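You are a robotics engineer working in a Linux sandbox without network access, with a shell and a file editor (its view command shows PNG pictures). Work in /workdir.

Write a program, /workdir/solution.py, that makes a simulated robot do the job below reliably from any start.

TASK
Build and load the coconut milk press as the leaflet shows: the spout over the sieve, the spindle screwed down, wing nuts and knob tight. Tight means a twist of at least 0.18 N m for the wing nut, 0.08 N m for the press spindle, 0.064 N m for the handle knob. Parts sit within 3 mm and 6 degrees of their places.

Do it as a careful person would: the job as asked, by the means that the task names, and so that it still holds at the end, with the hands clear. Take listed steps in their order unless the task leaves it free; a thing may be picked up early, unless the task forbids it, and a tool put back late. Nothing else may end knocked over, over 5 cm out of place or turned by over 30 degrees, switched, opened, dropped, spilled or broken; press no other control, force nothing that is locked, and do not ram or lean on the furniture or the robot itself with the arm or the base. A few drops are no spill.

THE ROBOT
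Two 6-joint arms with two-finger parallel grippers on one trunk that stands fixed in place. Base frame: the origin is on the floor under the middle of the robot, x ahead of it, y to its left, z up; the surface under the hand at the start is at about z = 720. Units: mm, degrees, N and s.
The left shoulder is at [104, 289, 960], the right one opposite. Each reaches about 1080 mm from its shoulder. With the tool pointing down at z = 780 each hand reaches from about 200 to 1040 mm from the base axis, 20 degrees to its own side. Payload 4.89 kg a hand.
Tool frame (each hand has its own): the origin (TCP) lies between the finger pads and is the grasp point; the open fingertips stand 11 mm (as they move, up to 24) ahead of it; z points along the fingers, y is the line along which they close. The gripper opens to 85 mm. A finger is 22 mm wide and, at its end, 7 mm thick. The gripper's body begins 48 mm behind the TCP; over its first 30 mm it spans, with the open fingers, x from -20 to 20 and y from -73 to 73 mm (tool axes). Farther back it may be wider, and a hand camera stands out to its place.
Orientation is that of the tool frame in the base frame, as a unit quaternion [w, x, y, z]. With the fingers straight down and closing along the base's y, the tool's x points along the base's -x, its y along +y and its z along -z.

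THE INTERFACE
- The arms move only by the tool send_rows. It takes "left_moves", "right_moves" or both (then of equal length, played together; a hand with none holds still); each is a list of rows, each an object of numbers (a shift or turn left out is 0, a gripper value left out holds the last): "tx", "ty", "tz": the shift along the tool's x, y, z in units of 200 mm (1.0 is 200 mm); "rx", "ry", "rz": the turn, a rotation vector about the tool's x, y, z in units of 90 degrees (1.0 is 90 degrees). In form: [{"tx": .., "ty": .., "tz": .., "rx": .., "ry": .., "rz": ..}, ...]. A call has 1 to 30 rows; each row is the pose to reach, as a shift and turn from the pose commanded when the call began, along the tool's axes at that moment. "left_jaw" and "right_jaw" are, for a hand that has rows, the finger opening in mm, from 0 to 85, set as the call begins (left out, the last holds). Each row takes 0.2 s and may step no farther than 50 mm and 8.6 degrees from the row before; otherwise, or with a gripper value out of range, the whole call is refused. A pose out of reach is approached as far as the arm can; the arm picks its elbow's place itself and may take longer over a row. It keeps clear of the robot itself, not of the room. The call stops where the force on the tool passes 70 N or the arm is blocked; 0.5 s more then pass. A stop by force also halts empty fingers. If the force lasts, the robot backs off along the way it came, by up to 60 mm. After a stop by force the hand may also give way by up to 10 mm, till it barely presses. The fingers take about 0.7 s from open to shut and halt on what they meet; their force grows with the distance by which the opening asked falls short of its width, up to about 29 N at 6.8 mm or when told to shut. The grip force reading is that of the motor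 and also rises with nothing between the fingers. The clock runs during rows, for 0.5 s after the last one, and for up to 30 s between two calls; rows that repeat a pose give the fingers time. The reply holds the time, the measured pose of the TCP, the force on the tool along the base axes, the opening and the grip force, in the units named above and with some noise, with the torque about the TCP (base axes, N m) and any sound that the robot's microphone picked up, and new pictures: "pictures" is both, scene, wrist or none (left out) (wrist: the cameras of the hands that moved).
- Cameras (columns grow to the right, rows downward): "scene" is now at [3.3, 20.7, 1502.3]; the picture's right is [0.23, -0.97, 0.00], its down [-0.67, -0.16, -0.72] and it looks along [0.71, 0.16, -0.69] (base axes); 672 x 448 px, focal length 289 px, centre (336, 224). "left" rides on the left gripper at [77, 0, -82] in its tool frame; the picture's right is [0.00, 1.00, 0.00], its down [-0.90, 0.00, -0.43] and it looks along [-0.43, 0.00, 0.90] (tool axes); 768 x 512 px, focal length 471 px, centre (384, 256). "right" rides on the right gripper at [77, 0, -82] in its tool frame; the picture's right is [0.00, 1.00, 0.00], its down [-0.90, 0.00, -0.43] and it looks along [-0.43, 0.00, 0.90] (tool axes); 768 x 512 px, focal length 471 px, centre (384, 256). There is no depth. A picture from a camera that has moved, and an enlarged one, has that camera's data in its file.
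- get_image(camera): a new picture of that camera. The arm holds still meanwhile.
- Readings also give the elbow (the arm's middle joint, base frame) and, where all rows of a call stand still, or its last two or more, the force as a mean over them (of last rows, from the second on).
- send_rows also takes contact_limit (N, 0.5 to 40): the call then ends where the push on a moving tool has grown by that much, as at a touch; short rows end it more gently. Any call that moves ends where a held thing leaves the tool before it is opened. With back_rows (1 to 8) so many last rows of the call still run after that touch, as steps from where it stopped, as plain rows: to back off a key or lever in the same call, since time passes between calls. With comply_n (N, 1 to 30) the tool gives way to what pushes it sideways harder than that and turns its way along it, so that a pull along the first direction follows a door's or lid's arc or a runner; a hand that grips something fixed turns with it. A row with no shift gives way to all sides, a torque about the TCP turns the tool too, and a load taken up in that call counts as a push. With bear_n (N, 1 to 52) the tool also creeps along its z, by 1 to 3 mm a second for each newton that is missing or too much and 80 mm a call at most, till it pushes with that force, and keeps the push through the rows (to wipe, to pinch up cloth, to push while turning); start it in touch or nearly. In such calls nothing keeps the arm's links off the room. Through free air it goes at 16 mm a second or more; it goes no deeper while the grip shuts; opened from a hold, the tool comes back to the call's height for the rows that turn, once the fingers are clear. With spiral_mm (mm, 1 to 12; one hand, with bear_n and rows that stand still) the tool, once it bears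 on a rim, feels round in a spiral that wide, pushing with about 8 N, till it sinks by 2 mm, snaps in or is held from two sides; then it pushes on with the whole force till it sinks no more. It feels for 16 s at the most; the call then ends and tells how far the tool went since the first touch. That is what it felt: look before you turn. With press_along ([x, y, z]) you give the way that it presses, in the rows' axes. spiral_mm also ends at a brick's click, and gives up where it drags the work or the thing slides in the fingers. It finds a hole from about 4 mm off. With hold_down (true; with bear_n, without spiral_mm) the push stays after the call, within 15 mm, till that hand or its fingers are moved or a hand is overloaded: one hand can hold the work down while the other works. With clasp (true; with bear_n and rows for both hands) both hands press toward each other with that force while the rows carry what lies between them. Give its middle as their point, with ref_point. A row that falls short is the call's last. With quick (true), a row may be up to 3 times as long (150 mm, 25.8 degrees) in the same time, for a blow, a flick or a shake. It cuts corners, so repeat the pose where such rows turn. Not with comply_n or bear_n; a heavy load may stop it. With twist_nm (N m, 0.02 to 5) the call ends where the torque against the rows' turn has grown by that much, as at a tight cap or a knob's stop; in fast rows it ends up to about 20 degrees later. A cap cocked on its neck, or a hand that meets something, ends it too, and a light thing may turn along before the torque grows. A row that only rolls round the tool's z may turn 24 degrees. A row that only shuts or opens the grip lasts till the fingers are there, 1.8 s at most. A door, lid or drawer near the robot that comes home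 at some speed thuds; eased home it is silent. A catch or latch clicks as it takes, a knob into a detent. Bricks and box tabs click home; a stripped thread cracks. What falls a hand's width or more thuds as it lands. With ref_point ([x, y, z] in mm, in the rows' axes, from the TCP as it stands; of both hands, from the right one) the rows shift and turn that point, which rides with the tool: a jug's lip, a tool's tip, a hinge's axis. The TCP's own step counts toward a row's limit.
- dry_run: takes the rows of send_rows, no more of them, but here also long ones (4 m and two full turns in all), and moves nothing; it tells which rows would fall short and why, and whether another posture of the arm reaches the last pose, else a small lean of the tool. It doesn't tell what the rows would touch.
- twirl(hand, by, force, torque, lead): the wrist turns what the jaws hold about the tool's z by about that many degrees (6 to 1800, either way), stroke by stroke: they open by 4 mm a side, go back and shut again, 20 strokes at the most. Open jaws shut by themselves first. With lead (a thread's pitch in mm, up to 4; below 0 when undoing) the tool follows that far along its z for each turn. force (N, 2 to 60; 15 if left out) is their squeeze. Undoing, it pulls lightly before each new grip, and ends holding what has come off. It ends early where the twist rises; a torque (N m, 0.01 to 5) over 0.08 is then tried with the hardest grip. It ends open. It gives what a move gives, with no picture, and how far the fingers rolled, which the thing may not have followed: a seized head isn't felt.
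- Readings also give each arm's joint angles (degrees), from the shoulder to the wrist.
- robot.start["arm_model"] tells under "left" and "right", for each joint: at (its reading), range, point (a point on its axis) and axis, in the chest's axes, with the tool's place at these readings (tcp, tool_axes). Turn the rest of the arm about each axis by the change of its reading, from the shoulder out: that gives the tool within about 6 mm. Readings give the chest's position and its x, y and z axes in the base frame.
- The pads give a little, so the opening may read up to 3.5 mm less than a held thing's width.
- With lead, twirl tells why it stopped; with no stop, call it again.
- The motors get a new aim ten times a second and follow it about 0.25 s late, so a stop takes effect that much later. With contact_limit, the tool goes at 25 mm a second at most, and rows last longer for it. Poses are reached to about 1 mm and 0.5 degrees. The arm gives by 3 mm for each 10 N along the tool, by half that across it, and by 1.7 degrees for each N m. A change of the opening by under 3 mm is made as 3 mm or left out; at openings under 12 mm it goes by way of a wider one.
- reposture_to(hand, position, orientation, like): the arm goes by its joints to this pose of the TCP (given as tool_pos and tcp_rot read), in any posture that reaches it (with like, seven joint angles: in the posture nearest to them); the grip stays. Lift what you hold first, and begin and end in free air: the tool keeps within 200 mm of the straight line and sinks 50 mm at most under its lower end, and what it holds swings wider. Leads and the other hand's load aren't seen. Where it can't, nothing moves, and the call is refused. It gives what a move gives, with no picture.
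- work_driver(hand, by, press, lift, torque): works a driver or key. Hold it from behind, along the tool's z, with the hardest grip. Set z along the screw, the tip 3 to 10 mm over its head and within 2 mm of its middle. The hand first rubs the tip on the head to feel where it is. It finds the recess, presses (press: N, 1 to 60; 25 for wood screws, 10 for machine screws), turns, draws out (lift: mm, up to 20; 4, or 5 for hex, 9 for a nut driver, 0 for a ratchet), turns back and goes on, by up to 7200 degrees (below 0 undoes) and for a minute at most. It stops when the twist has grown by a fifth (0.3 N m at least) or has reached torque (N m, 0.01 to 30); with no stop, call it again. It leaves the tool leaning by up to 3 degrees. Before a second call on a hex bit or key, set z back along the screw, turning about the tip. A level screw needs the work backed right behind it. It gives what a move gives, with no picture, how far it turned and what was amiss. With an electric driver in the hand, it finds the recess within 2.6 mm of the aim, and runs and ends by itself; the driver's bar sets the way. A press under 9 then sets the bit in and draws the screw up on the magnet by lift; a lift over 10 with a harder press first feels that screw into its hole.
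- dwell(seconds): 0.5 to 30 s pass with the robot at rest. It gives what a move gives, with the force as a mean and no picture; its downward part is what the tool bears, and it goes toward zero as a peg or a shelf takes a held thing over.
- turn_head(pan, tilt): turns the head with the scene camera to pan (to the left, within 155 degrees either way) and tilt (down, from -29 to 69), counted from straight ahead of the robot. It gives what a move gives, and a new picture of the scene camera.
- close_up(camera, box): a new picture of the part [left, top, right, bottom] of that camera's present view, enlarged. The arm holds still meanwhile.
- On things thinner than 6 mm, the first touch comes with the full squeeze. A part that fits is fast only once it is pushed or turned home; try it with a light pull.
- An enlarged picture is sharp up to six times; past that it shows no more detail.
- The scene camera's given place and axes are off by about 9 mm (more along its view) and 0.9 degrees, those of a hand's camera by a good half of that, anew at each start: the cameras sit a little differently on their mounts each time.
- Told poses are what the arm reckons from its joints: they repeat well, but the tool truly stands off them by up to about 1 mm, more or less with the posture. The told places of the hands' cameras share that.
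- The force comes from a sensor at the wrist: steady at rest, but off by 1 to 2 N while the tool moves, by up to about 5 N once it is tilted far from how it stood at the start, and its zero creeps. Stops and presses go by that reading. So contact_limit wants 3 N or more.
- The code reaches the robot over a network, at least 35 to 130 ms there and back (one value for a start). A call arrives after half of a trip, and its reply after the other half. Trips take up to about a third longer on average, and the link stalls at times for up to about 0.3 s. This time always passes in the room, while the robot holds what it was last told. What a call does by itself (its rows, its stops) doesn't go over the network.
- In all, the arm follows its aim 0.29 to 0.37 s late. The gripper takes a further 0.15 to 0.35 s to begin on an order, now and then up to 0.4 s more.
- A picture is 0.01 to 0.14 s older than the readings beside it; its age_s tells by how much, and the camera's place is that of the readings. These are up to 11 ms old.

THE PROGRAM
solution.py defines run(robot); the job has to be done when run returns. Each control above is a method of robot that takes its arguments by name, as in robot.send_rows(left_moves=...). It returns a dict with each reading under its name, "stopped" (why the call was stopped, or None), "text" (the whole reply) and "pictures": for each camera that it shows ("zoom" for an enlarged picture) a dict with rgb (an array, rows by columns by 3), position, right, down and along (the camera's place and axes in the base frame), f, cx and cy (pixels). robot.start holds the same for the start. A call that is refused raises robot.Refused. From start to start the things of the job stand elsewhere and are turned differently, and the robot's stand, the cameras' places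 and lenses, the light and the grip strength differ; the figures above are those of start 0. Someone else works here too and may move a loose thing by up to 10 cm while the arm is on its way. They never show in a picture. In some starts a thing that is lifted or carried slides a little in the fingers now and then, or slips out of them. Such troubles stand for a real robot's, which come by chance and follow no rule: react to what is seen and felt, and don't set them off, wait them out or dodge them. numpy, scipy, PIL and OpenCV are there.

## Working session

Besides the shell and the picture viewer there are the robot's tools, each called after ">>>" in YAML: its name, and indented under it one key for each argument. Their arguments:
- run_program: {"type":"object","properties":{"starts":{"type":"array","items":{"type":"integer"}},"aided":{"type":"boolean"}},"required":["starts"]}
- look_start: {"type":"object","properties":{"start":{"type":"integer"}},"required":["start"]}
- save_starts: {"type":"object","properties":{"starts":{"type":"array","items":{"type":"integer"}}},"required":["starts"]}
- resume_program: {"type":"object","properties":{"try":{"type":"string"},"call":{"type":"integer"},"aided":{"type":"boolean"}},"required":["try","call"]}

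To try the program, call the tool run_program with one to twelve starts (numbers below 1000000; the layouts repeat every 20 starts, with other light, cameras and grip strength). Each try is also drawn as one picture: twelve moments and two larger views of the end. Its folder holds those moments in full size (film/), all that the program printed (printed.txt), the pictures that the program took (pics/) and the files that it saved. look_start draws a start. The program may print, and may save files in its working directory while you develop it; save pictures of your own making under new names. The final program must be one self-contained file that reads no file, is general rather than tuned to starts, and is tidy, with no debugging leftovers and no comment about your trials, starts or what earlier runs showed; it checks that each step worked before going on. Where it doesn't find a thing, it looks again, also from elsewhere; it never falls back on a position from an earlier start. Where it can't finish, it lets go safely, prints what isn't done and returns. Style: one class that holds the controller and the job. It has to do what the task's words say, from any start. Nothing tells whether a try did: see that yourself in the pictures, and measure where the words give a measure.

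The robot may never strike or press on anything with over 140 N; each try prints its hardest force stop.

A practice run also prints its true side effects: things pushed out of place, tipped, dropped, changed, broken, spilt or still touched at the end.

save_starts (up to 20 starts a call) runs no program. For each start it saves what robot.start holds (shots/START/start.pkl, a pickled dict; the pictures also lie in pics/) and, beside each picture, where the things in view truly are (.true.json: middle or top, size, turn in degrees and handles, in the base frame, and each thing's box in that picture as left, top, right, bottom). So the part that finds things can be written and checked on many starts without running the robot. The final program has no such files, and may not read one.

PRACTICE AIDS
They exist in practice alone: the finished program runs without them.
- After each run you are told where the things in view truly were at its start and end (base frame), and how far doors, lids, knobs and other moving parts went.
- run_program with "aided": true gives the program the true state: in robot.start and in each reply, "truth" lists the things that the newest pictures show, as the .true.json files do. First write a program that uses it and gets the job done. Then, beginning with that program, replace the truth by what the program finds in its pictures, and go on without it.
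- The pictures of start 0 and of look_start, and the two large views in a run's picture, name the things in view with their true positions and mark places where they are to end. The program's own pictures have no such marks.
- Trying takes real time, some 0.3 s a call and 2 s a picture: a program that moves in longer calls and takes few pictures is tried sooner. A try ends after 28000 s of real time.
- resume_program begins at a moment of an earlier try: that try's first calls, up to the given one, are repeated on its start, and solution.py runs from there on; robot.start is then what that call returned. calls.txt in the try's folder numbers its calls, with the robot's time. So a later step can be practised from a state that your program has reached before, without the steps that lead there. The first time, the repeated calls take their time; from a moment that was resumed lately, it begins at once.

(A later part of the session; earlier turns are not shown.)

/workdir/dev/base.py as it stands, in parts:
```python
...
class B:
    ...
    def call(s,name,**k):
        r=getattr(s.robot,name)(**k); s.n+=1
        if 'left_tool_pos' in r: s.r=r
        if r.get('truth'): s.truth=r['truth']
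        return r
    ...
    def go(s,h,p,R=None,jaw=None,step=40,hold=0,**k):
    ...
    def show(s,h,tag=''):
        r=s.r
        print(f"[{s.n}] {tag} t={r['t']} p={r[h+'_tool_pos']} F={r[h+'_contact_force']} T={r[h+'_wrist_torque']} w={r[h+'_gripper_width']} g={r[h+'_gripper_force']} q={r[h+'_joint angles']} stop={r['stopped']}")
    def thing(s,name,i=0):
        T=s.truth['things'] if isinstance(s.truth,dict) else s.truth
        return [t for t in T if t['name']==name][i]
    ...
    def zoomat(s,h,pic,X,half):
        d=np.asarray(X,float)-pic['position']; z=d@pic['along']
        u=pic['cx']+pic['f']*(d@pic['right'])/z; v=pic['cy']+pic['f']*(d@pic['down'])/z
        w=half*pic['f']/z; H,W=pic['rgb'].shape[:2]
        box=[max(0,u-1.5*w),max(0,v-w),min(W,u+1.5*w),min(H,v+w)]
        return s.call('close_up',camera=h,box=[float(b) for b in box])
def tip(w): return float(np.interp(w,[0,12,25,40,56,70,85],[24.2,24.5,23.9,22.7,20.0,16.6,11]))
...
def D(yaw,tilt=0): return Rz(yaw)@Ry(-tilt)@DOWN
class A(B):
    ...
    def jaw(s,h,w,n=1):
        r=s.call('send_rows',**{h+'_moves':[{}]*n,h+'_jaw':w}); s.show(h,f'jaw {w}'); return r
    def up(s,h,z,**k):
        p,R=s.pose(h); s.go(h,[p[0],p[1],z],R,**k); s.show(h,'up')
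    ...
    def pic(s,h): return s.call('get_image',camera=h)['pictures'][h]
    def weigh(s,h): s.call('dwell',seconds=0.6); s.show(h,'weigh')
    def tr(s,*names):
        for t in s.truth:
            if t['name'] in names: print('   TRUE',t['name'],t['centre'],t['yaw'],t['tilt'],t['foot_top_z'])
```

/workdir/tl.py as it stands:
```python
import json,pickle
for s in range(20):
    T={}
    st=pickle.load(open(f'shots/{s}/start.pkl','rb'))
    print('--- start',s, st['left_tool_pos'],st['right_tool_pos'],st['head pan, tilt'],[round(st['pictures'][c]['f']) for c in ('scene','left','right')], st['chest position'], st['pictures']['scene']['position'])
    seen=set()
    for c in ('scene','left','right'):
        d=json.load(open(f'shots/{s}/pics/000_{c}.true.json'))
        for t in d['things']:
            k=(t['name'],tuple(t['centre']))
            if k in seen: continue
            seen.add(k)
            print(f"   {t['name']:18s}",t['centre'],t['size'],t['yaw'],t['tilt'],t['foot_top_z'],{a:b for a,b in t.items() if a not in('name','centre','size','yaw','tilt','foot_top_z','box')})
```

```bash
cd /workdir; cat dev/p1.py; python3 tl.py | head -80
```

```text
def near(y,ref,per=180): return ref+(y-ref+per/2)%per-per/2
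def uv(a): return np.array([np.cos(np.radians(a)),np.sin(np.radians(a))])
def roll(b,h,deg,step=23,dz=0,pre=0,tag='',**k):
    n=int(np.ceil(abs(deg)/step))
    rows=[{}]*pre+[dict(rz=deg*(i+1)/n/90,tz=dz*(i+1)/n/200) for i in range(n)]
    r=b.call('send_rows',**{h+'_moves':rows},**k); b.show(h,f'roll {deg:.0f}{tag}'); return r
def j7(b,h): return b.r[h+'_joint angles'][6]
def extra(r): print('      >>',r['text'].split('head pan')[1].split('\n')[1:])
def run(robot):
    b=A(robot); h='right'
    b.call('get_image',camera='scene')
    c=np.array([709.7,14.8]); ex=uv(168)
    for k,(xy,y0,P) in enumerate([([647,-224.],0,c+88*ex),([697,-383.],-7,c-88*ex)]):
        z=725.5+tip(17)
        b.go(h,[*xy,1000],D(y0),jaw=32); b.go(h,[*xy,z+30],D(y0),hold=1)
        b.go(h,[*xy,z],D(y0),step=8); b.show(h,'at')
        b.jaw(h,0); b.up(h,1000)
        zz=z-724+915
        b.go(h,[*P,1000],D(110)); b.go(h,[*P,zz+4],D(110),hold=1)
        r=b.go(h,[*P,zz-9],D(110),step=1,contact_limit=4); b.show(h,f'touch, flush at {zz}')
        for i in range(16):
            slow=k==1 and i>=10
            r=roll(b,h,180,step=8 if slow else 23,dz=1.2 if i==0 else 0.625,pre=1,twist_nm=0.12,right_jaw=0); extra(r)
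            if r['stopped']: break
            roll(b,h,-180,pre=1,right_jaw=44)
        b.weigh(h); b.pic(h); b.tr('wing nut','press stand')
        for i in range(6):
            r=roll(b,h,3,step=1); extra(r)
            if abs(r[h+'_wrist_torque'][2])>0.36: break
        b.jaw(h,44); b.up(h,1000); b.pic(h); b.tr('wing nut','press stand')
    xy=[713,-171.]; z=770+tip(27)
    b.go(h,[*xy,1000],D(0),jaw=44); b.go(h,[*xy,z+40],D(0),hold=1); b.go(h,[*xy,z],D(0),step=8); b.jaw(h,0); b.up(h,z+30,step=5); b.up(h,1020); b.pic(h); b.tr('press spindle')
    zz=z-724+901
    b.go(h,[*c,1020],D(170)); b.go(h,[*c,zz+5],D(170),hold=1); b.pic(h); b.tr('press spindle')
    r=b.go(h,[*c,zz-12],D(170),step=1,contact_limit=4); b.show(h,f'touch, flush at {zz}'); b.pic(h); b.tr('press spindle')
    for i in range(3):
        r=roll(b,h,300,dz=1.75*300/360+(i==0)*0.5,pre=1,twist_nm=0.1,right_jaw=0); extra(r); b.pic(h); b.tr('press spindle')
        roll(b,h,-300,pre=1,right_jaw=36)
    r=b.call('twirl',hand=h,by=720,lead=1.75,torque=0.16); b.show(h,'twirl'); extra(r); b.pic(h); b.tr('press spindle')
--- start 0 [614.0, 465.8, 1075.6] [557.9, -49.4, 1002.1] [13.0, 43.6] [289, 471, 471] [0.0, 0.1, 959.8] [   3.3   20.7 1502.3]
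   press stand        [790.0, 154.0, 817.0] [230.0, 200.0, 195.0] -176.0 0 [720.0, 915.0] {}
   catch beaker       [698.0, 368.0, 742.0] [55.0, 55.0, 36.0] -76.0 0 [724.0, 760.0] {}
   milk sieve         [785.0, 389.0, 734.0] [58.0, 58.0, 21.0] -76.0 0 [724.0, 745.0] {}
   drip pan           [811.0, 545.0, 737.0] [104.0, 138.0, 26.0] -76.0 0 [724.0, 750.0] {}
   strainer dish      [869.0, 426.0, 733.0] [81.0, 81.0, 19.0] -76.0 0 [724.0, 743.0] {}
   press cylinder     [665.0, 530.0, 757.0] [72.0, 72.0, 66.0] -76.0 0 [724.0, 790.0] {}
   coconut bundle     [722.0, 456.0, 742.0] [56.0, 56.0, 36.0] -76.0 0 [724.0, 760.0] {}
   wooden plunger     [652.0, -54.0, 744.0] [64.0, 64.0, 40.0] -86.0 0 [724.0, 764.0] {}
   cross beam         [851.0, -117.0, 732.0] [210.0, 30.0, 16.0] -86.0 0 [724.0, 740.0] {}
   turning handle     [789.0, -166.0, 729.0] [116.0, 28.0, 11.0] -86.0 0 [724.0, 735.0] {}
   wing nut           [738.0, -245.0, 734.0] [38.0, 17.0, 21.0] -155.0 0 [724.0, 745.0] {}
   wing nut           [669.0, -153.0, 734.0] [38.0, 17.0, 21.0] -156.0 0 [724.0, 745.0] {}
   press spindle      [736.0, -39.0, 765.0] [27.0, 27.0, 81.0] -86.0 0 [724.0, 805.0] {}
   handle knob        [626.0, -219.0, 733.0] [26.0, 26.0, 18.0] 118.0 0 [724.0, 742.0] {}
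   teal spindle tray  [746.0, -123.0, 733.0] [275.0, 300.0, 26.0] -86.0 0 [720.0, 746.0] {}
   teal press tray    [769.0, 473.0, 726.0] [275.0, 300.0, 12.0] -76.0 0 [720.0, 732.0] {}
--- start 1 [559.4, 274.1, 1004.7] [709.2, -331.8, 1019.8] [0.8, 43.3] [272, 471, 471] [0.1, -0.2, 959.9] [5.9000e+00 1.2000e+00 1.5027e+03]
   press stand        [757.0, 40.0, 817.0] [230.0, 200.0, 195.0] 164.0 0 [720.0, 915.0] {}
   catch beaker       [695.0, 280.0, 742.0] [55.0, 55.0, 36.0] -99.0 0 [724.0, 760.0] {}
   milk sieve         [784.0, 266.0, 734.0] [58.0, 58.0, 21.0] -99.0 0 [724.0, 745.0] {}
   drip pan           [917.0, 381.0, 738.0] [104.0, 138.0, 26.0] 85.0 1 [724.0, 752.0] {}
   strainer dish      [875.0, 268.0, 733.0] [81.0, 81.0, 19.0] -99.0 0 [724.0, 743.0] {}
   press cylinder     [726.0, 442.0, 757.0] [72.0, 72.0, 66.0] -99.0 0 [724.0, 790.0] {}
   coconut bundle     [751.0, 352.0, 742.0] [56.0, 56.0, 36.0] -99.0 0 [724.0, 760.0] {}
   wooden plunger     [708.0, -171.0, 744.0] [64.0, 64.0, 40.0] -90.0 0 [724.0, 764.0] {}
   cross beam         [903.0, -246.0, 732.0] [210.0, 30.0, 16.0] -90.0 0 [724.0, 740.0] {}
   turning handle     [794.0, -317.0, 729.0] [116.0, 28.0, 11.0] -151.0 0 [724.0, 735.0] {}
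   wing nut           [731.0, -233.0, 734.0] [38.0, 17.0, 21.0] 10.0 0 [724.0, 745.0] {}
   wing nut           [690.0, -410.0, 730.0] [38.0, 17.0, 21.0] 54.0 0 [720.0, 741.0] {}
   press spindle      [793.0, -161.0, 765.0] [27.0, 27.0, 81.0] -90.0 0 [724.0, 805.0] {}
   handle knob        [853.0, -195.0, 733.0] [26.0, 26.0, 18.0] -31.0 0 [724.0, 742.0] {}
   teal spindle tray  [798.0, -246.0, 733.0] [275.0, 300.0, 26.0] -90.0 0 [720.0, 746.0] {}
   teal press tray    [801.0, 350.0, 726.0] [275.0, 300.0, 12.0] -99.0 0 [720.0, 732.0] {}
--- start 2 [630.2, 428.6, 1051.0] [632.1, -174.1, 981.2] [2.6, 35.4] [340, 471, 471] [0.0, -0.1, 960.0] [  12.2    4.4 1515.8]
   press stand        [802.0, 144.0, 817.0] [230.0, 200.0, 195.0] -93.0 0 [720.0, 915.0] {}
   catch beaker       [670.0, 363.0, 742.0] [55.0, 55.0, 36.0] -95.0 0 [724.0, 760.0] {}
   milk sieve         [760.0, 354.0, 734.0] [58.0, 58.0, 21.0] -95.0 0 [724.0, 745.0] {}
   drip pan           [836.0, 493.0, 737.0] [104.0, 138.0, 26.0] -95.0 0 [724.0, 750.0] {}
   strainer dish      [851.0, 361.0, 733.0] [81.0, 81.0, 19.0] -95.0 0 [724.0, 743.0] {}
   press cylinder     [692.0, 526.0, 757.0] [72.0, 72.0, 66.0] -95.0 0 [724.0, 790.0] {}
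   coconut bundle     [722.0, 438.0, 742.0] [56.0, 56.0, 36.0] -95.0 0 [724.0, 760.0] {}
   wooden plunger     [658.0, -71.0, 744.0] [64.0, 64.0, 40.0] -90.0 0 [724.0, 764.0] {}
   cross beam         [868.0, -163.0, 732.0] [210.0, 30.0, 16.0] -91.0 0 [724.0, 740.0] {}
   turning handle     [788.0, -191.0, 729.0] [116.0, 28.0, 11.0] -90.0 0 [724.0, 735.0] {}
   wing nut           [725.0, -140.0, 734.0] [38.0, 17.0, 21.0] -74.0 0 [724.0, 745.0] {}
   wing nut           [614.0, -206.0, 734.0] [38.0, 17.0, 21.0] -104.0 0 [724.0, 745.0] {}
   press spindle      [743.0, -61.0, 765.0] [27.0, 27.0, 81.0] -90.0 0 [724.0, 805.0] {}
   handle knob        [739.0, -248.0, 733.0] [26.0, 26.0, 18.0] -37.0 0 [724.0, 742.0] {}
   teal spindle tray  [748.0, -146.0, 733.0] [275.0, 300.0, 26.0] -90.0 0 [720.0, 746.0] {}
   teal press tray    [773.0, 438.0, 726.0] [275.0, 300.0, 12.0] -95.0 0 [720.0, 732.0] {}
--- start 3 [596.1, 243.2, 986.9] [590.4, -226.7, 1018.0] [5.6, 44.2] [256, 471, 471] [-0.1, 0.0, 960.2] [   4.7    9.  1501.3]
   press stand        [730.0, 40.0, 817.0] [230.0, 200.0, 195.0] 177.0 0 [720.0, 915.0] {}
   catch beaker       [685.0, 305.0, 742.0] [55.0, 55.0, 36.0] -100.0 0 [724.0, 760.0] {}
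   milk sieve         [774.0, 289.0, 734.0] [58.0, 58.0, 21.0] -100.0 0 [724.0, 745.0] {}
   drip pan           [887.0, 425.0, 737.0] [104.0, 138.0, 26.0] -51.0 0 [724.0, 750.0] {}
   strainer dish      [865.0, 288.0, 733.0] [81.0, 81.0, 19.0] -100.0 0 [724.0, 743.0] {}
   press cylinder     [721.0, 466.0, 757.0] [72.0, 72.0, 66.0] -100.0 0 [724.0, 790.0] {}
   coconut bundle     [743.0, 376.0, 742.0] [56.0, 56.0, 36.0] -100.0 0 [724.0, 760.0] {}
   wooden plunger     [658.0, -171.0, 744.0] [64.0, 64.0, 40.0] -90.0 0 [724.0, 764.0] {}
   cross beam         [853.0, -246.0, 732.0] [210.0, 30.0, 16.0] -90.0 0 [724.0, 740.0] {}
   turning handle     [788.0, -291.0, 729.0] [116.0, 28.0, 11.0] -90.0 0 [724.0, 735.0] {}
   wing nut           [670.0, -298.0, 734.0] [38.0, 17.0, 21.0] -58.0 0 [724.0, 745.0] {}
   wing nut           [635.0, -359.0, 734.0] [38.0, 17.0, 21.0] 101.0 0 [724.0, 745.0] {}
   press spindle      [743.0, -161.0, 765.0] [27.0, 27.0, 81.0] -90.0 0 [724.0, 805.0] {}
   handle knob        [710.0, -402.0, 729.0] [26.0, 26.0, 18.0] -161.0 0 [720.0, 738.0] {}
   teal spindle tray  [748.0, -246.0, 733.0] [275.0, 300.0, 26.0] -90.0 0 [720.0, 746.0] {}
   teal press tray    [794.0, 372.0, 726.0] [275.0, 300.0, 12.0] -100.0 0 [720.0, 732.0] {}
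--- start 4 [538.8, 154.0, 1000.5] [583.4, -301.9, 1064.6] [1.0, 43.9] [257, 471, 471] [-0.1, 0.1, 959.9] [   5.4    1.6 1501.8]
   press stand        [759.0, -62.0, 817.0] [230.0, 200.0, 195.0] 11.0 0 [720.0, 915.0] {}
   catch beaker       [685.0, 216.0, 742.0] [55.0, 55.0, 36.0] -106.0 0 [724.0, 760.0] {}
   milk sieve         [772.0, 191.0, 734.0] [58.0, 58.0, 21.0] -106.0 0 [724.0, 745.0] {}
   drip pan           [872.0, 313.0, 737.0] [104.0, 138.0, 26.0] -106.0 0 [724.0, 750.0] {}
   strainer dish      [862.0, 181.0, 733.0] [81.0, 81.0, 19.0] -106.0 0 [724.0, 743.0] {}
   press cylinder     [737.0, 373.0, 757.0] [72.0, 72.0, 66.0] -106.0 0 [724.0, 790.0] {}
   coconut bundle     [750.0, 280.0, 742.0] [56.0, 56.0, 36.0] -106.0 0 [724.0, 760.0] {}
   wooden plunger     [708.0, -271.0, 744.0] [64.0, 64.0, 40.0] -90.0 0 [724.0, 764.0] {}
   cross beam         [903.0, -346.0, 732.0] [210.0, 30.0, 16.0] -90.0 0 [724.0, 740.0] {}
   turning handle     [758.0, -511.0, 725.0] [116.0, 28.0, 11.0] -179.0 0 [720.0, 731.0] {}
   wing nut           [719.0, -384.0, 734.0] [38.0, 17.0, 21.0] 158.0 0 [724.0, 745.0] {}Traceback (most recent call last):
  File "/workdir/tl.py", line 13, in <module>
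    print(f"   {t['name']:18s}",t['centre'],t['size'],t['yaw'],t['tilt'],t['foot_top_z'],{a:b for a,b in t.items() if a not in('name','centre','size','yaw','tilt','foot_top_z','box')})
    ~~~~~^^^^^^^^^^^^^^^^^^^^^^^^^^^^^^^^^^^^^^^^^^^^^^^^^^^^^^^^^^^^^^^^^^^^^^^^^^^^^^^^^^^^^^^^^^^^^^^^^^^^^^^^^^^^^^^^^^^^^^^^^^^^^^^^^^^^^^^^^^^^^^^^^^^^^^^^^^^^^^^^^^^^^^^^^^^^^^^
BrokenPipeError: [Errno 32] Broken pipe
```

View /workdir/start0/pics/000_scene.png

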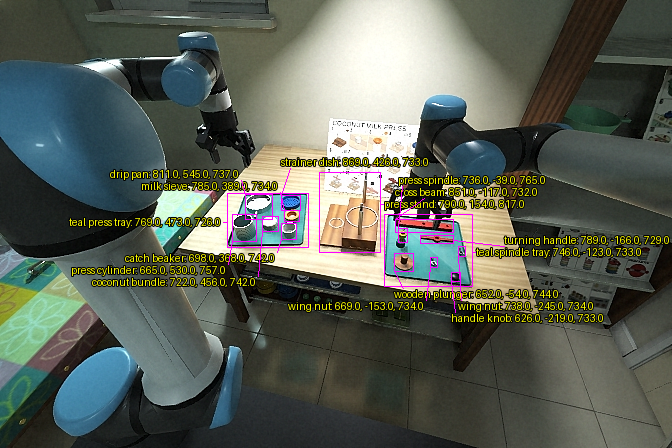

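```bash
cd /workdir; cat dev/pm.py; cat dev/mont.py; cat dev/reach.py; ls runs/013_start7; cat runs/013_start7/calls.txt | tail -100 | cut -c1-160 | head -100
```

```text
import sys,glob,numpy as np,cv2
from PIL import Image
from mont import mont
run=sorted(glob.glob(f'/workdir/runs/{sys.argv[1]}*'))[-1]
cols=int(sys.argv[2]); w=int(sys.argv[3]); ims=[]
fs=sorted(glob.glob(run+'/pics/*.png'))
sel=[]
for a in sys.argv[4:]:
    if ':' in a:
        lo,hi=map(int,a.split(':')); sel+=[f for f in fs if lo<=int(f.split('/')[-1].split('_')[0])<=hi]
    else: sel+=[f for f in fs if int(f.split('/')[-1].split('_')[0])==int(a)]
for f in sel:
    im=np.array(Image.open(f).convert('RGB'))
    if im.shape[0]==512: im=im[::-1,::-1].copy()
    cv2.putText(im,f.split('/')[-1][:-4],(5,28),0,1,(255,255,0),2); ims.append(im)
mont(ims,cols,'/workdir/v/a.png',w=w)
import numpy as np, cv2
from PIL import Image
def mont(ims,cols,path,w=None):
    if w: ims=[cv2.resize(i,(w,int(w*i.shape[0]/i.shape[1])),interpolation=cv2.INTER_AREA if w<i.shape[1] else cv2.INTER_CUBIC) for i in ims]
    H=max(i.shape[0] for i in ims); W=max(i.shape[1] for i in ims)
    rows=(len(ims)+cols-1)//cols
    M=np.zeros((rows*H,cols*W,3),np.uint8)
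    for k,i in enumerate(ims):
        if i.ndim==2: i=np.dstack([i]*3)
        M[k//cols*H:k//cols*H+i.shape[0],k%cols*W:k%cols*W+i.shape[1]]=i
    Image.fromarray(M).save(path)
import json,numpy as np
def slack(h,p,z):
    s=np.array([60,420 if h=='L' else -420]); D=np.linalg.norm(np.array(p)-s)
    r=np.sqrt(816.7**2-(z+241.9-960)**2)+100
    return np.hypot(r,127)-D
for s in range(20):
    T={}
    for c in ('scene','left','right'):
        for t in json.load(open(f'../shots/{s}/pics/000_{c}.true.json'))['things']: T.setdefault(t['name'],{})[tuple(t['centre'])]=t
    t=list(T['press stand'].values())[0]; a=np.radians(t['yaw']); ex=np.array([np.cos(a),np.sin(a)]); ey=np.array([-ex[1],ex[0]])
    c=np.array(t['centre'][:2])+40*ey
    f=lambda p,z:'%4d/%4d'%(slack('L',p,z),slack('R',p,z))
    one=lambda n:list(T[n])[0][:2]
    print('%2d yaw%5d'%(s,t['yaw']),'beaker',f(c-96*ey,770),'centre870',f(c,870),'c970',f(c,970),'posts',f(c+88*ex,940),f(c-88*ex,940),'| beam',f(one('cross beam'),750),'pan',f(one('drip pan'),760),'spindle',f(one('press spindle'),790))
calls.txt
film
film.png
pics
printed.txt
solution.py
175 253.3 s send_rows
176 256.5 s send_rows
177 259.4 s send_rows
178 262.5 s send_rows
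179 265.6 s send_rows
180 268.7 s send_rows
181 271.9 s send_rows
182 275.0 s send_rows
183 278.1 s send_rows
184 281.4 s send_rows
185 284.3 s send_rows
186 287.4 s send_rows
187 290.5 s send_rows
188 294.0 s send_rows
189 296.9 s send_rows
190 300.2 s send_rows
191 303.4 s send_rows
192 306.6 s send_rows
193 309.8 s send_rows
194 313.1 s send_rows
195 316.2 s send_rows
196 319.8 s send_rows
197 321.0 s dwell
198 321.1 s get_image
199 322.4 s send_rows
200 323.7 s send_rows
201 325.0 s send_rows
202 326.3 s send_rows
203 327.6 s send_rows
204 328.9 s send_rows
205 330.2 s send_rows
206 331.3 s send_rows
207 331.4 s get_image
208 334.3 s send_rows
209 336.4 s send_rows
210 337.9 s send_rows
211 343.6 s send_rows
212 345.7 s send_rows
213 349.4 s send_rows
214 350.7 s send_rows
215 352.1 s send_rows
216 354.6 s send_rows
217 358.7 s send_rows
218 362.1 s send_rows
219 366.4 s send_rows
220 370.1 s send_rows
221 373.8 s send_rows
222 377.5 s send_rows
223 381.4 s send_rows
224 384.7 s send_rows
225 388.7 s send_rows
226 392.6 s send_rows
227 396.1 s send_rows
228 400.0 s send_rows
229 403.3 s send_rows
230 406.4 s send_rows
231 409.9 s send_rows
232 413.1 s send_rows
233 417.1 s send_rows
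234 421.0 s send_rows
235 424.5 s send_rows
236 431.6 s send_rows
237 435.1 s send_rows
238 441.2 s send_rows
239 445.1 s send_rows
240 447.2 s send_rows
241 448.4 s dwell
242 448.4 s get_image
243 449.8 s send_rows
244 451.1 s send_rows
245 452.4 s send_rows
246 453.7 s send_rows
247 455.0 s send_rows
248 456.3 s send_rows
249 457.8 s send_rows
250 458.9 s send_rows
251 459.0 s get_image
252 461.9 s send_rows
253 463.8 s send_rows
254 465.5 s send_rows
255 467.0 s send_rows
256 468.9 s send_rows
257 470.6 s send_rows
258 470.7 s get_image
259 475.8 s send_rows
260 477.1 s send_rows
261 477.2 s get_image
262 481.5 s send_rows
263 481.6 s get_image
264 485.4 s send_rows
265 485.5 s get_image
266 489.6 s send_rows
267 493.9 s send_rows
268 494.0 s get_image
269 498.3 s send_rows
270 502.6 s send_rows
271 502.7 s get_image
272 507.0 s send_rows
273 509.8 s twirl
274 509.9 s get_image
```

```bash
cd /workdir; cat > dev/p2.py <<'EOF'
def near(y,ref,per=180): return ref+(y-ref+per/2)%per-per/2
def uv(a): return np.array([np.cos(np.radians(a)),np.sin(np.radians(a))])
def roll(b,h,deg,step=23,dz=0,pre=0,tag='',**k):
    n=int(np.ceil(abs(deg)/step))
    rows=[{}]*pre+[dict(rz=deg*(i+1)/n/90,tz=dz*(i+1)/n/200) for i in range(n)]
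    r=b.call('send_rows',**{h+'_moves':rows},**k); b.show(h,f'roll {deg:.0f}{tag}'); return r
def j7(b,h): return b.r[h+'_joint angles'][6]
def extra(r): print('      >>',r['text'].split('head pan')[1].split('\n')[1:])
def run(robot):
    b=A(robot); h='right'
    b.call('get_image',camera='scene')
    b.tr('press spindle','press stand','cross beam','turning handle','handle knob','wing nut')
    c=np.array([709.7,14.8]); ex=uv(168)
    xy=b.thing('press spindle')['centre'][:2]; z=770+tip(27)
    b.go(h,[*xy,1000],D(0),jaw=44); b.go(h,[*xy,z+40],D(0),hold=1); b.go(h,[*xy,z],D(0),step=8); b.jaw(h,0); b.up(h,z+30,step=5); b.up(h,1020); b.pic(h); b.tr('press spindle')
    zz=z-724+901
    b.go(h,[*c,1020],D(170)); b.go(h,[*c,zz+5],D(170),hold=1); b.pic(h); b.tr('press spindle')
    r=b.go(h,[*c,zz-12],D(170),step=1,contact_limit=4); b.show(h,f'touch, flush at {zz}'); b.pic(h); b.tr('press spindle')
    for i in range(3):
        r=roll(b,h,300,dz=1.75*300/360+(i==0)*0.5,pre=1,twist_nm=0.1,right_jaw=0); extra(r); b.pic(h); b.tr('press spindle')
        roll(b,h,-300,pre=1,right_jaw=36)
    r=b.call('twirl',hand=h,by=720,lead=1.75,torque=0.16); b.show(h,'twirl'); extra(r); b.pic(h); b.tr('press spindle')
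EOF
cat dev/base.py dev/p2.py > solution.py
```

```text
(no output)
```

>>> resume_program:
  try: "013_start7"
  call: 251
  aided: true

```text
start 7: the program ran to its end; ended at 516 s after 24 calls; force stops 0; side effects: none; picture: runs/014_start7/film.png
truly, at the start (base frame, mm): press stand middle [718.0, 54.0, 817.0], turned 168.0 degrees; catch beaker middle [609.0, 270.0, 742.0], turned -86.0 degrees; milk sieve middle [699.0, 276.0, 734.0], turned -86.0 degrees; drip pan middle [752.0, 425.0, 737.0], turned -86.0 degrees; strainer dish middle [788.0, 297.0, 733.0], turned -86.0 degrees; press cylinder middle [605.0, 435.0, 757.0], turned -86.0 degrees; coconut bundle middle [648.0, 353.0, 742.0], turned -86.0 degrees; wooden plunger middle [629.0, -160.0, 744.0], turned -105.0 degrees; cross beam middle [798.0, -281.0, 732.0], turned -105.0 degrees; turning handle middle [730.0, -271.0, 729.0], turned -128.0 degrees; wing nut middle [647.0, -224.0, 734.0], turned 0.0 degrees; wing nut middle [697.0, -383.0, 734.0], turned 173.0 degrees; press spindle middle [713.0, -171.0, 765.0], turned -105.0 degrees; handle knob middle [570.0, -218.0, 733.0], turned -115.0 degrees; teal press tray middle [698.0, 361.0, 726.0], turned -86.0 degrees; teal spindle tray middle [697.0, -255.0, 733.0], turned -105.0 degrees
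truly, at the end (base frame, mm): press stand middle [720.0, 51.0, 817.0], turned 167.0 degrees; catch beaker middle [732.0, 105.0, 752.0], turned -87.0 degrees; milk sieve middle [733.0, 106.0, 766.0], turned -9.0 degrees; drip pan middle [715.0, 29.0, 791.0], turned 169.0 degrees; strainer dish middle [711.0, 12.0, 791.0], turned -73.0 degrees; press cylinder middle [711.0, 12.0, 820.0], turned -98.0 degrees; wooden plunger middle [711.0, 12.0, 843.0], turned -117.0 degrees; cross beam middle [711.0, 12.0, 893.0], turned -13.0 degrees; turning handle middle [715.0, -277.0, 729.0], turned -122.0 degrees; wing nut middle [626.0, 31.0, 911.0], turned 93.0 degrees; wing nut middle [797.0, -8.0, 911.0], turned 100.0 degrees; handle knob middle [551.0, -240.0, 733.0], turned -107.0 degrees; teal press tray middle [698.0, 361.0, 726.0], turned -86.0 degrees; teal spindle tray middle [677.0, -280.0, 733.0], turned -98.0 degrees; press leaflet middle [1070.0, 66.0, 853.0], turned -111.0 degrees
[724.0, 742.0]
[5] jaw 0 t=474.7 p=[685.9, -193.8, 794.2] F=[-0.2, 0.2, 0.5] T=[0.01, -0.01, 0.02] w=26.8 g=40.2 q=[8.3, 37.6, 0.0, 94.1, 131.7, 90.0, 8.4] stop=None
[6] up t=476.6 p=[685.9, -193.7, 823.4] F=[0.2, -0.3, -1.0] T=[0.05, 0.03, 0.0] w=26.8 g=39.8 q=[8.3, 35.0, 0.0, 93.2, 128.3, 90.0, 8.4] stop=None
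[7] up t=478.3 p=[685.8, -193.0, 1019.9] F=[0.0, -0.3, -1.4] T=[0.06, 0.01, 0.01] w=26.8 g=40.1 q=[8.3, 23.6, 0.0, 79.2, 102.8, 90.0, 8.4] stop=None
   TRUE press spindle [685.0, -193.0, 991.0] -99.0 1 [950.0, 1032.0]
   TRUE press spindle [710.0, 15.0, 946.0] 72.0 1 [905.0, 987.0]
[12] touch, flush at 970.74 t=487.1 p=[709.8, 15.0, 971.2] F=[-0.1, -0.4, 0.7] T=[0.05, 0.03, 0.03] w=26.8 g=39.9 q=[23.8, 41.9, 0.0, 57.4, 99.1, 89.7, -146.6] stop=stopped in row 8 (right hand): the force on the tool changed by as much as was asked; the commanded pose now lies on the row's line, as far along as the tool got
   TRUE press spindle [710.0, 15.0, 942.0] 72.0 1 [901.0, 983.0]
[14] roll 300 t=490.9 p=[709.6, 14.6, 971.1] F=[-1.6, -0.4, 5.2] T=[0.03, 0.13, 0.04] w=26.8 g=39.8 q=[23.8, 41.9, 0.0, 57.3, 99.0, 89.6, 153.9] stop=None
      >> []
   TRUE press spindle [710.0, 15.0, 942.0] 131.0 0 [901.0, 982.0]
[16] roll -300 t=495.9 p=[709.6, 14.7, 969.6] F=[0.0, -0.2, 0.3] T=[0.02, 0.01, 0.0] w=36.0 g=0.1 q=[23.9, 41.8, 0.0, 57.8, 99.7, 89.9, -146.4] stop=None
[17] roll 300 t=500.3 p=[709.7, 15.0, 968.0] F=[0.4, -0.3, 0.3] T=[0.07, 0.06, 0.0] w=0.0 g=32.1 q=[23.9, 42.0, 0.0, 57.6, 99.4, 89.9, 154.0] stop=None
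      >> []
   TRUE press spindle [531.0, -366.0, 738.0] 155.0 90 [720.0, 756.0]
[19] roll -300 t=504.7 p=[709.9, 15.3, 968.1] F=[0.0, 0.1, -0.1] T=[-0.02, 0.01, 0.01] w=36.0 g=0.1 q=[23.9, 41.9, 0.0, 57.9, 99.9, 90.0, -146.1] stop=None
[20] roll 300 t=509.0 p=[710.1, 15.2, 966.1] F=[-0.2, -0.1, 0.2] T=[0.03, -0.02, 0.01] w=0.0 g=31.8 q=[24.0, 42.1, 0.0, 57.7, 99.7, 90.1, 154.2] stop=None
      >> []
   TRUE press spindle [531.0, -366.0, 738.0] 155.0 90 [720.0, 756.0]
[22] roll -300 t=513.4 p=[710.1, 14.9, 966.1] F=[0.2, -0.4, 0.2] T=[0.05, 0.04, 0.0] w=36.0 g=0.1 q=[23.9, 42.0, 0.0, 57.9, 99.9, 89.9, -146.5] stop=None
[23] twirl t=516.2 p=[710.1, 15.0, 966.1] F=[0.1, -0.3, 0.0] T=[0.04, 0.03, 0.01] w=0.0 g=32.2 q=[23.9, 42.0, 0.0, 57.9, 99.9, 89.9, -146.0] stop=the jaws are shut, and hold nothing
      >> ['fingers rolled: 0.0', 'strokes: 0', 'stopped: the jaws are shut, and hold nothing']
   TRUE press spindle [531.0, -366.0, 738.0] 155.0 90 [720.0, 756.0]
```

```bash
cd /workdir; cat > dev/p2.py <<'EOF'
def near(y,ref,per=180): return ref+(y-ref+per/2)%per-per/2
def uv(a): return np.array([np.cos(np.radians(a)),np.sin(np.radians(a))])
def roll(b,h,deg,step=23,dz=0,pre=0,tag='',**k):
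    n=int(np.ceil(abs(deg)/step))
    rows=[{}]*pre+[dict(rz=deg*(i+1)/n/90,tz=dz*(i+1)/n/200) for i in range(n)]
    r=b.call('send_rows',**{h+'_moves':rows},**k); b.show(h,f'roll {deg:.0f}{tag}'); return r
def j7(b,h): return b.r[h+'_joint angles'][6]
def extra(r): print('      >>',r['text'].split('head pan')[1].split('\n')[1:])
def run(robot):
    b=A(robot); h='right'
    b.call('get_image',camera='scene')
    b.tr('press spindle','press stand','cross beam','turning handle','handle knob','wing nut')
    c=np.array([711.1,11.9]); ex=uv(168)
    xy=b.thing('press spindle')['centre'][:2]; z=770+tip(27)
    b.go(h,[*xy,1000],D(0),jaw=44); b.go(h,[*xy,z+40],D(0),hold=1); b.go(h,[*xy,z],D(0),step=8); b.jaw(h,0); b.up(h,z+30,step=5); b.up(h,1020); b.pic(h); b.tr('press spindle')
    zz=z-724+901
    b.go(h,[*c,1020],D(170)); b.go(h,[*c,zz+5],D(170),hold=1); p=b.pic(h); b.tr('press spindle','cross beam'); b.zoomat(h,p,[*c,905],30)
    r=b.go(h,[*c,zz-12],D(170),step=1,contact_limit=4); b.show(h,f'touch, flush at {zz}'); b.pic(h); b.tr('press spindle')
    for i in range(3):
        r=roll(b,h,100,dz=1.75*100/360+(i==0)*0.5,pre=1,twist_nm=0.1,right_jaw=0); extra(r); b.pic(h); b.tr('press spindle')
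    for i in range(3):
        roll(b,h,-300,pre=1,right_jaw=36)
        r=roll(b,h,300,dz=1.75*300/360,pre=1,twist_nm=0.1,right_jaw=0); extra(r); b.pic(h); b.tr('press spindle')
    r=b.call('twirl',hand=h,by=720,lead=1.75,torque=0.16); b.show(h,'twirl'); extra(r); b.pic(h); b.tr('press spindle')
EOF
cat dev/base.py dev/p2.py > solution.py
```

```text
(no output)
```

>>> resume_program:
  try: "013_start7"
  call: 251
  aided: true

```text
start 7: the program ran to its end; ended at 572 s after 31 calls; force stops 0; side effects: none; picture: runs/015_start7/film.png
truly, at the start (base frame, mm): press stand middle [718.0, 54.0, 817.0], turned 168.0 degrees; catch beaker middle [609.0, 270.0, 742.0], turned -86.0 degrees; milk sieve middle [699.0, 276.0, 734.0], turned -86.0 degrees; drip pan middle [752.0, 425.0, 737.0], turned -86.0 degrees; strainer dish middle [788.0, 297.0, 733.0], turned -86.0 degrees; press cylinder middle [605.0, 435.0, 757.0], turned -86.0 degrees; coconut bundle middle [648.0, 353.0, 742.0], turned -86.0 degrees; wooden plunger middle [629.0, -160.0, 744.0], turned -105.0 degrees; cross beam middle [798.0, -281.0, 732.0], turned -105.0 degrees; turning handle middle [730.0, -271.0, 729.0], turned -128.0 degrees; wing nut middle [647.0, -224.0, 734.0], turned 0.0 degrees; wing nut middle [697.0, -383.0, 734.0], turned 173.0 degrees; press spindle middle [713.0, -171.0, 765.0], turned -105.0 degrees; handle knob middle [570.0, -218.0, 733.0], turned -115.0 degrees; teal press tray middle [698.0, 361.0, 726.0], turned -86.0 degrees; teal spindle tray middle [697.0, -255.0, 733.0], turned -105.0 degrees
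truly, at the end (base frame, mm): press stand middle [720.0, 51.0, 817.0], turned 167.0 degrees; catch beaker middle [732.0, 105.0, 752.0], turned -87.0 degrees; milk sieve middle [733.0, 106.0, 766.0], turned -9.0 degrees; drip pan middle [715.0, 28.0, 791.0], turned 169.0 degrees; strainer dish middle [711.0, 12.0, 791.0], turned -73.0 degrees; press cylinder middle [710.0, 11.0, 820.0], turned -99.0 degrees; wooden plunger middle [711.0, 12.0, 843.0], turned -118.0 degrees; cross beam middle [711.0, 12.0, 893.0], turned -13.0 degrees; turning handle middle [715.0, -277.0, 729.0], turned -122.0 degrees; wing nut middle [626.0, 31.0, 911.0], turned 93.0 degrees; wing nut middle [797.0, -8.0, 911.0], turned 100.0 degrees; press spindle middle [711.0, 12.0, 907.0], turned -40.0 degrees; handle knob middle [552.0, -239.0, 733.0], turned -107.0 degrees; teal spindle tray middle [678.0, -279.0, 733.0], turned -99.0 degrees; teal press tray middle [698.0, 361.0, 726.0], turned -86.0 degrees; press leaflet middle [1070.0, 66.0, 853.0], turned -111.0 degrees
RUE cross beam [711.0, 12.0, 893.0] -13.0 0 [885.0, 901.0]
   TRUE press spindle [712.0, 11.0, 948.0] 72.0 1 [907.0, 988.0]
[13] touch, flush at 970.74 t=489.4 p=[710.9, 12.3, 958.9] F=[0.0, -0.2, -0.8] T=[0.03, 0.0, 0.01] w=26.8 g=39.7 q=[23.7, 42.2, 0.0, 58.6, 100.6, 89.9, -146.6] stop=None
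   TRUE press spindle [712.0, 12.0, 930.0] 72.0 1 [890.0, 971.0]
[15] roll 100 t=491.4 p=[711.0, 12.5, 957.5] F=[0.1, -0.2, -0.6] T=[0.05, 0.01, 0.02] w=26.8 g=40.0 q=[23.7, 42.1, 0.0, 59.2, 101.4, 89.9, -46.4] stop=None
      >> []
   TRUE press spindle [711.0, 12.0, 929.0] -29.0 0 [888.0, 970.0]
[17] roll 100 t=493.4 p=[711.0, 11.9, 957.3] F=[-0.3, -1.7, -1.8] T=[-0.08, 0.08, 0.01] w=26.8 g=39.9 q=[23.7, 42.1, 0.0, 59.2, 101.4, 90.0, 53.6] stop=None
      >> []
   TRUE press spindle [711.0, 12.0, 929.0] -128.0 1 [888.0, 970.0]
[19] roll 100 t=495.4 p=[711.2, 12.3, 956.9] F=[-0.1, -0.1, -1.1] T=[-0.02, 0.04, 0.01] w=26.8 g=39.7 q=[23.7, 42.3, 0.0, 58.8, 100.9, 90.0, 153.6] stop=None
      >> []
   TRUE press spindle [712.0, 13.0, 928.0] 132.0 0 [887.0, 969.0]
[21] roll -300 t=499.4 p=[711.2, 12.6, 957.3] F=[-0.2, -0.1, 0.1] T=[0.02, -0.03, 0.0] w=36.0 g=0.1 q=[23.7, 42.2, 0.0, 59.0, 101.2, 89.8, -146.6] stop=None
[22] roll 300 t=503.7 p=[711.1, 12.2, 956.1] F=[0.3, -0.4, 2.6] T=[0.0, 0.04, 0.02] w=12.8 g=40.6 q=[23.7, 42.2, 0.0, 59.1, 101.3, 89.9, 153.7] stop=None
      >> []
   TRUE press spindle [711.0, 12.0, 913.0] -160.0 0 [872.0, 954.0]
[24] roll -300 t=507.9 p=[710.9, 12.4, 955.3] F=[0.3, -0.3, 0.4] T=[0.05, 0.04, -0.01] w=36.4 g=0.2 q=[23.7, 42.4, 0.0, 58.9, 101.0, 90.1, -146.6] stop=None
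[25] roll 300 t=512.2 p=[710.8, 11.9, 954.8] F=[0.0, -2.9, 3.1] T=[0.03, 0.02, 0.03] w=12.8 g=39.9 q=[23.7, 42.3, 0.0, 59.1, 101.3, 90.1, 154.1] stop=None
      >> []
   TRUE press spindle [711.0, 12.0, 912.0] -101.0 0 [871.0, 952.0]
[27] roll -300 t=516.9 p=[711.3, 12.6, 953.7] F=[0.1, -0.1, 0.1] T=[0.01, 0.02, 0.02] w=36.0 g=0.1 q=[23.7, 42.3, 0.0, 59.3, 101.6, 90.0, -146.2] stop=None
[28] roll 300 t=521.2 p=[711.1, 12.2, 953.4] F=[0.0, -0.7, 2.6] T=[0.02, -0.03, 0.02] w=12.8 g=40.3 q=[23.7, 42.2, 0.0, 59.5, 101.8, 89.9, 153.8] stop=None
      >> []
   TRUE press spindle [711.0, 12.0, 910.0] -40.0 0 [870.0, 951.0]
[30] twirl t=571.8 p=[710.6, 11.8, 951.0] F=[0.2, 0.0, 0.4] T=[0.0, 0.04, 0.01] w=21.2 g=0.1 q=[23.9, 42.5, 0.0, 59.4, 101.7, 90.6, 154.1] stop=None
      >> ['fingers rolled: 720.0', 'strokes: 5']
   TRUE press spindle [711.0, 12.0, 907.0] -40.0 0 [866.0, 948.0]
```

```bash
cd /workdir; tail -8 runs/015_start7/calls.txt; ls runs/015_start7/pics | grep png; cd dev; python3 pm.py 015 3 500 $(ls ../runs/015_start7/pics | grep png | cut -d_ -f1 | sed 's/^0*//' | tail -12| head -12)
```

```text
275 507.9 s send_rows
276 512.2 s send_rows
277 512.3 s get_image
278 516.9 s send_rows
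279 521.2 s send_rows
280 521.3 s get_image
281 571.8 s twirl
282 571.8 s get_image
296_right.png
297_scene.png
304_right.png
307_right.png
308_zoom.png
310_right.png
313_right.png
315_right.png
317_right.png
320_right.png
323_right.png
327_right.png
330_right.png
```

View /workdir/v/a.png

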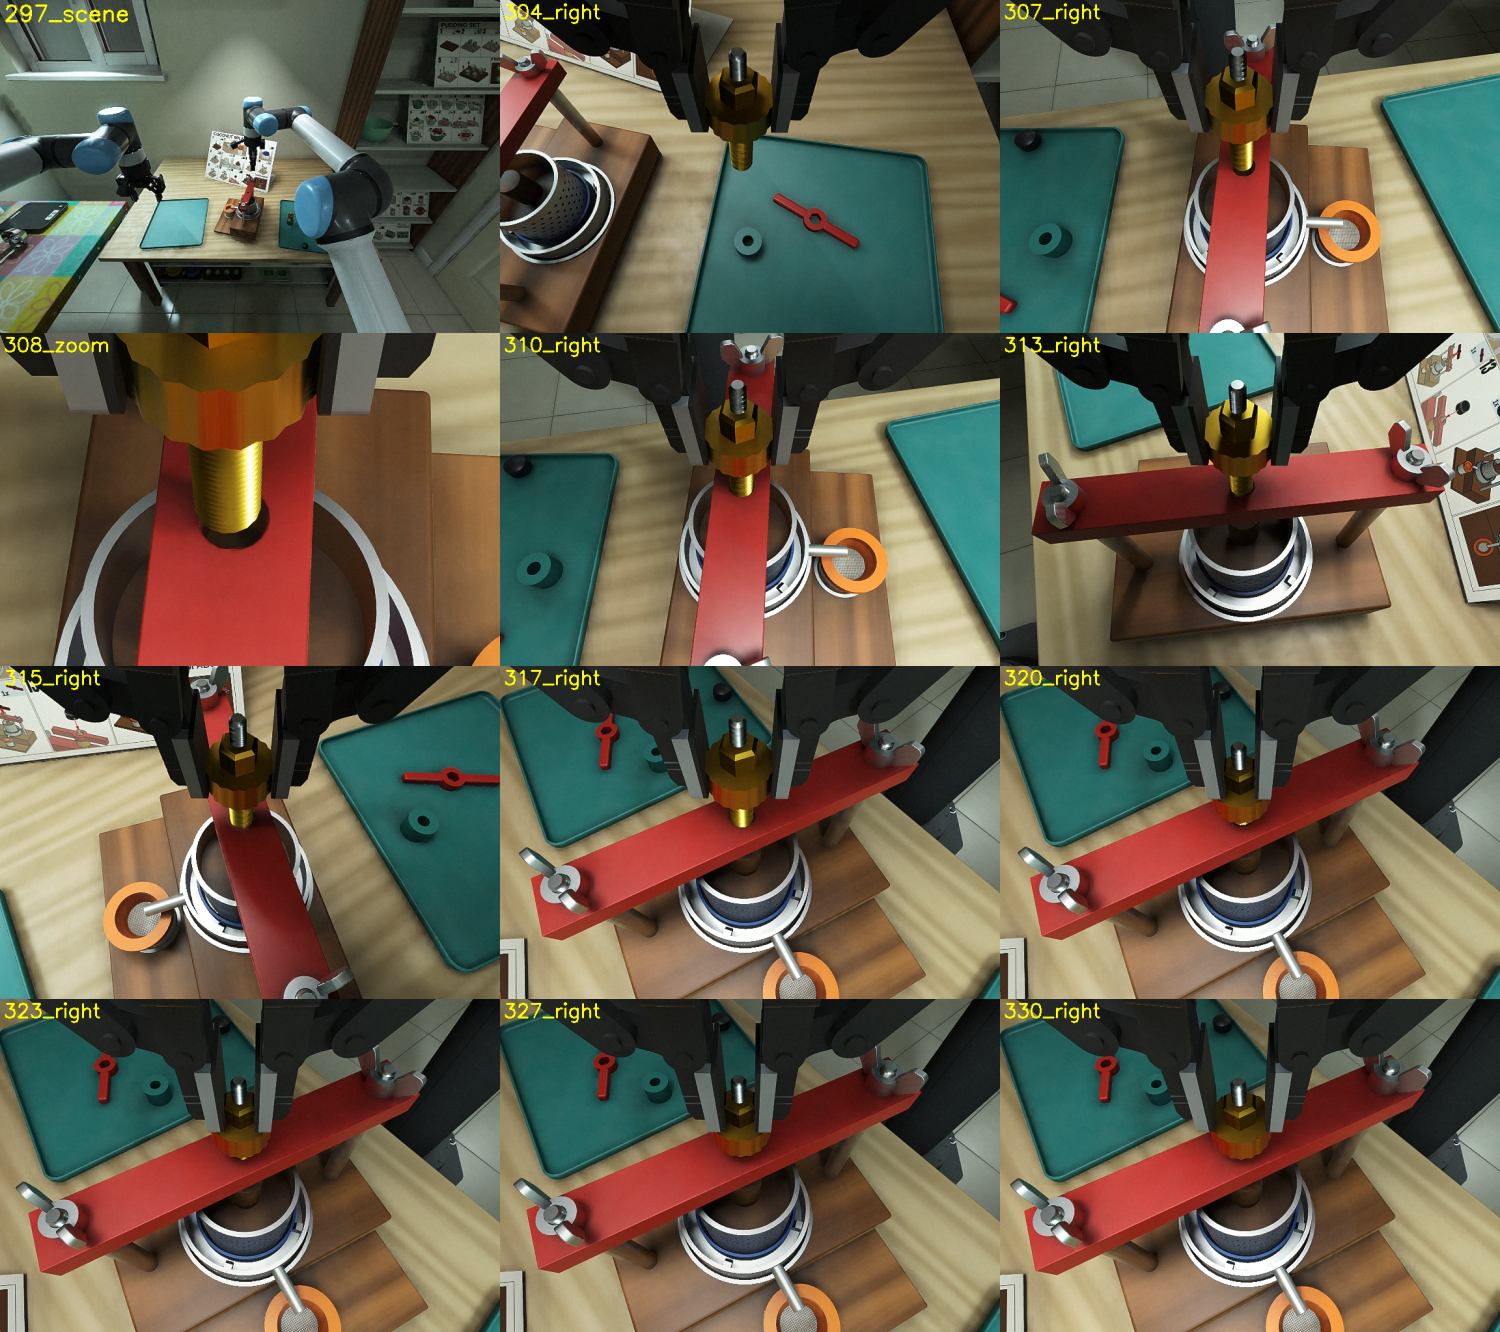

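```bash
cd /workdir; cat > dev/h2.py <<'EOF'
def near(y,ref,per=180): return ref+(y-ref+per/2)%per-per/2
def uv(a): return np.array([np.cos(np.radians(a)),np.sin(np.radians(a))])
def roll(b,h,deg,step=23,dz=0,pre=0,tag='',**k):
    n=int(np.ceil(abs(deg)/step))
    rows=[{}]*pre+[dict(rz=deg*(i+1)/n/90,tz=dz*(i+1)/n/200) for i in range(n)]
    r=b.call('send_rows',**{h+'_moves':rows},**k); b.show(h,f'roll {deg:.0f}{tag}'); return r
def j7(b,h): return b.r[h+'_joint angles'][6]
def extra(r): print('      >>',r['text'].split('head pan')[1].split('\n')[1:])
EOF
cat > dev/p2.py <<'EOF'
def run(robot):
    b=A(robot); h='right'
    for i in range(8):
        roll(b,h,-300,pre=1,right_jaw=24)
        r=roll(b,h,300,dz=1.75*300/360,step=12,pre=1,twist_nm=0.05,right_jaw=0); extra(r); b.pic(h); b.tr('press spindle','wooden plunger','press stand')
        if r['stopped']: break
    b.weigh(h)
    for i in range(12):
        r=roll(b,h,3,step=1); extra(r)
        if abs(r[h+'_wrist_torque'][2])>0.22: break
    b.pic(h); b.tr('press spindle','wooden plunger','press stand')
    b.jaw(h,30); b.up(h,1020); b.pic(h); b.tr('press spindle','wooden plunger','press stand','turning handle','handle knob')
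EOF
cat dev/base.py dev/h2.py dev/p2.py > solution.py
```

```text
(no output)
```

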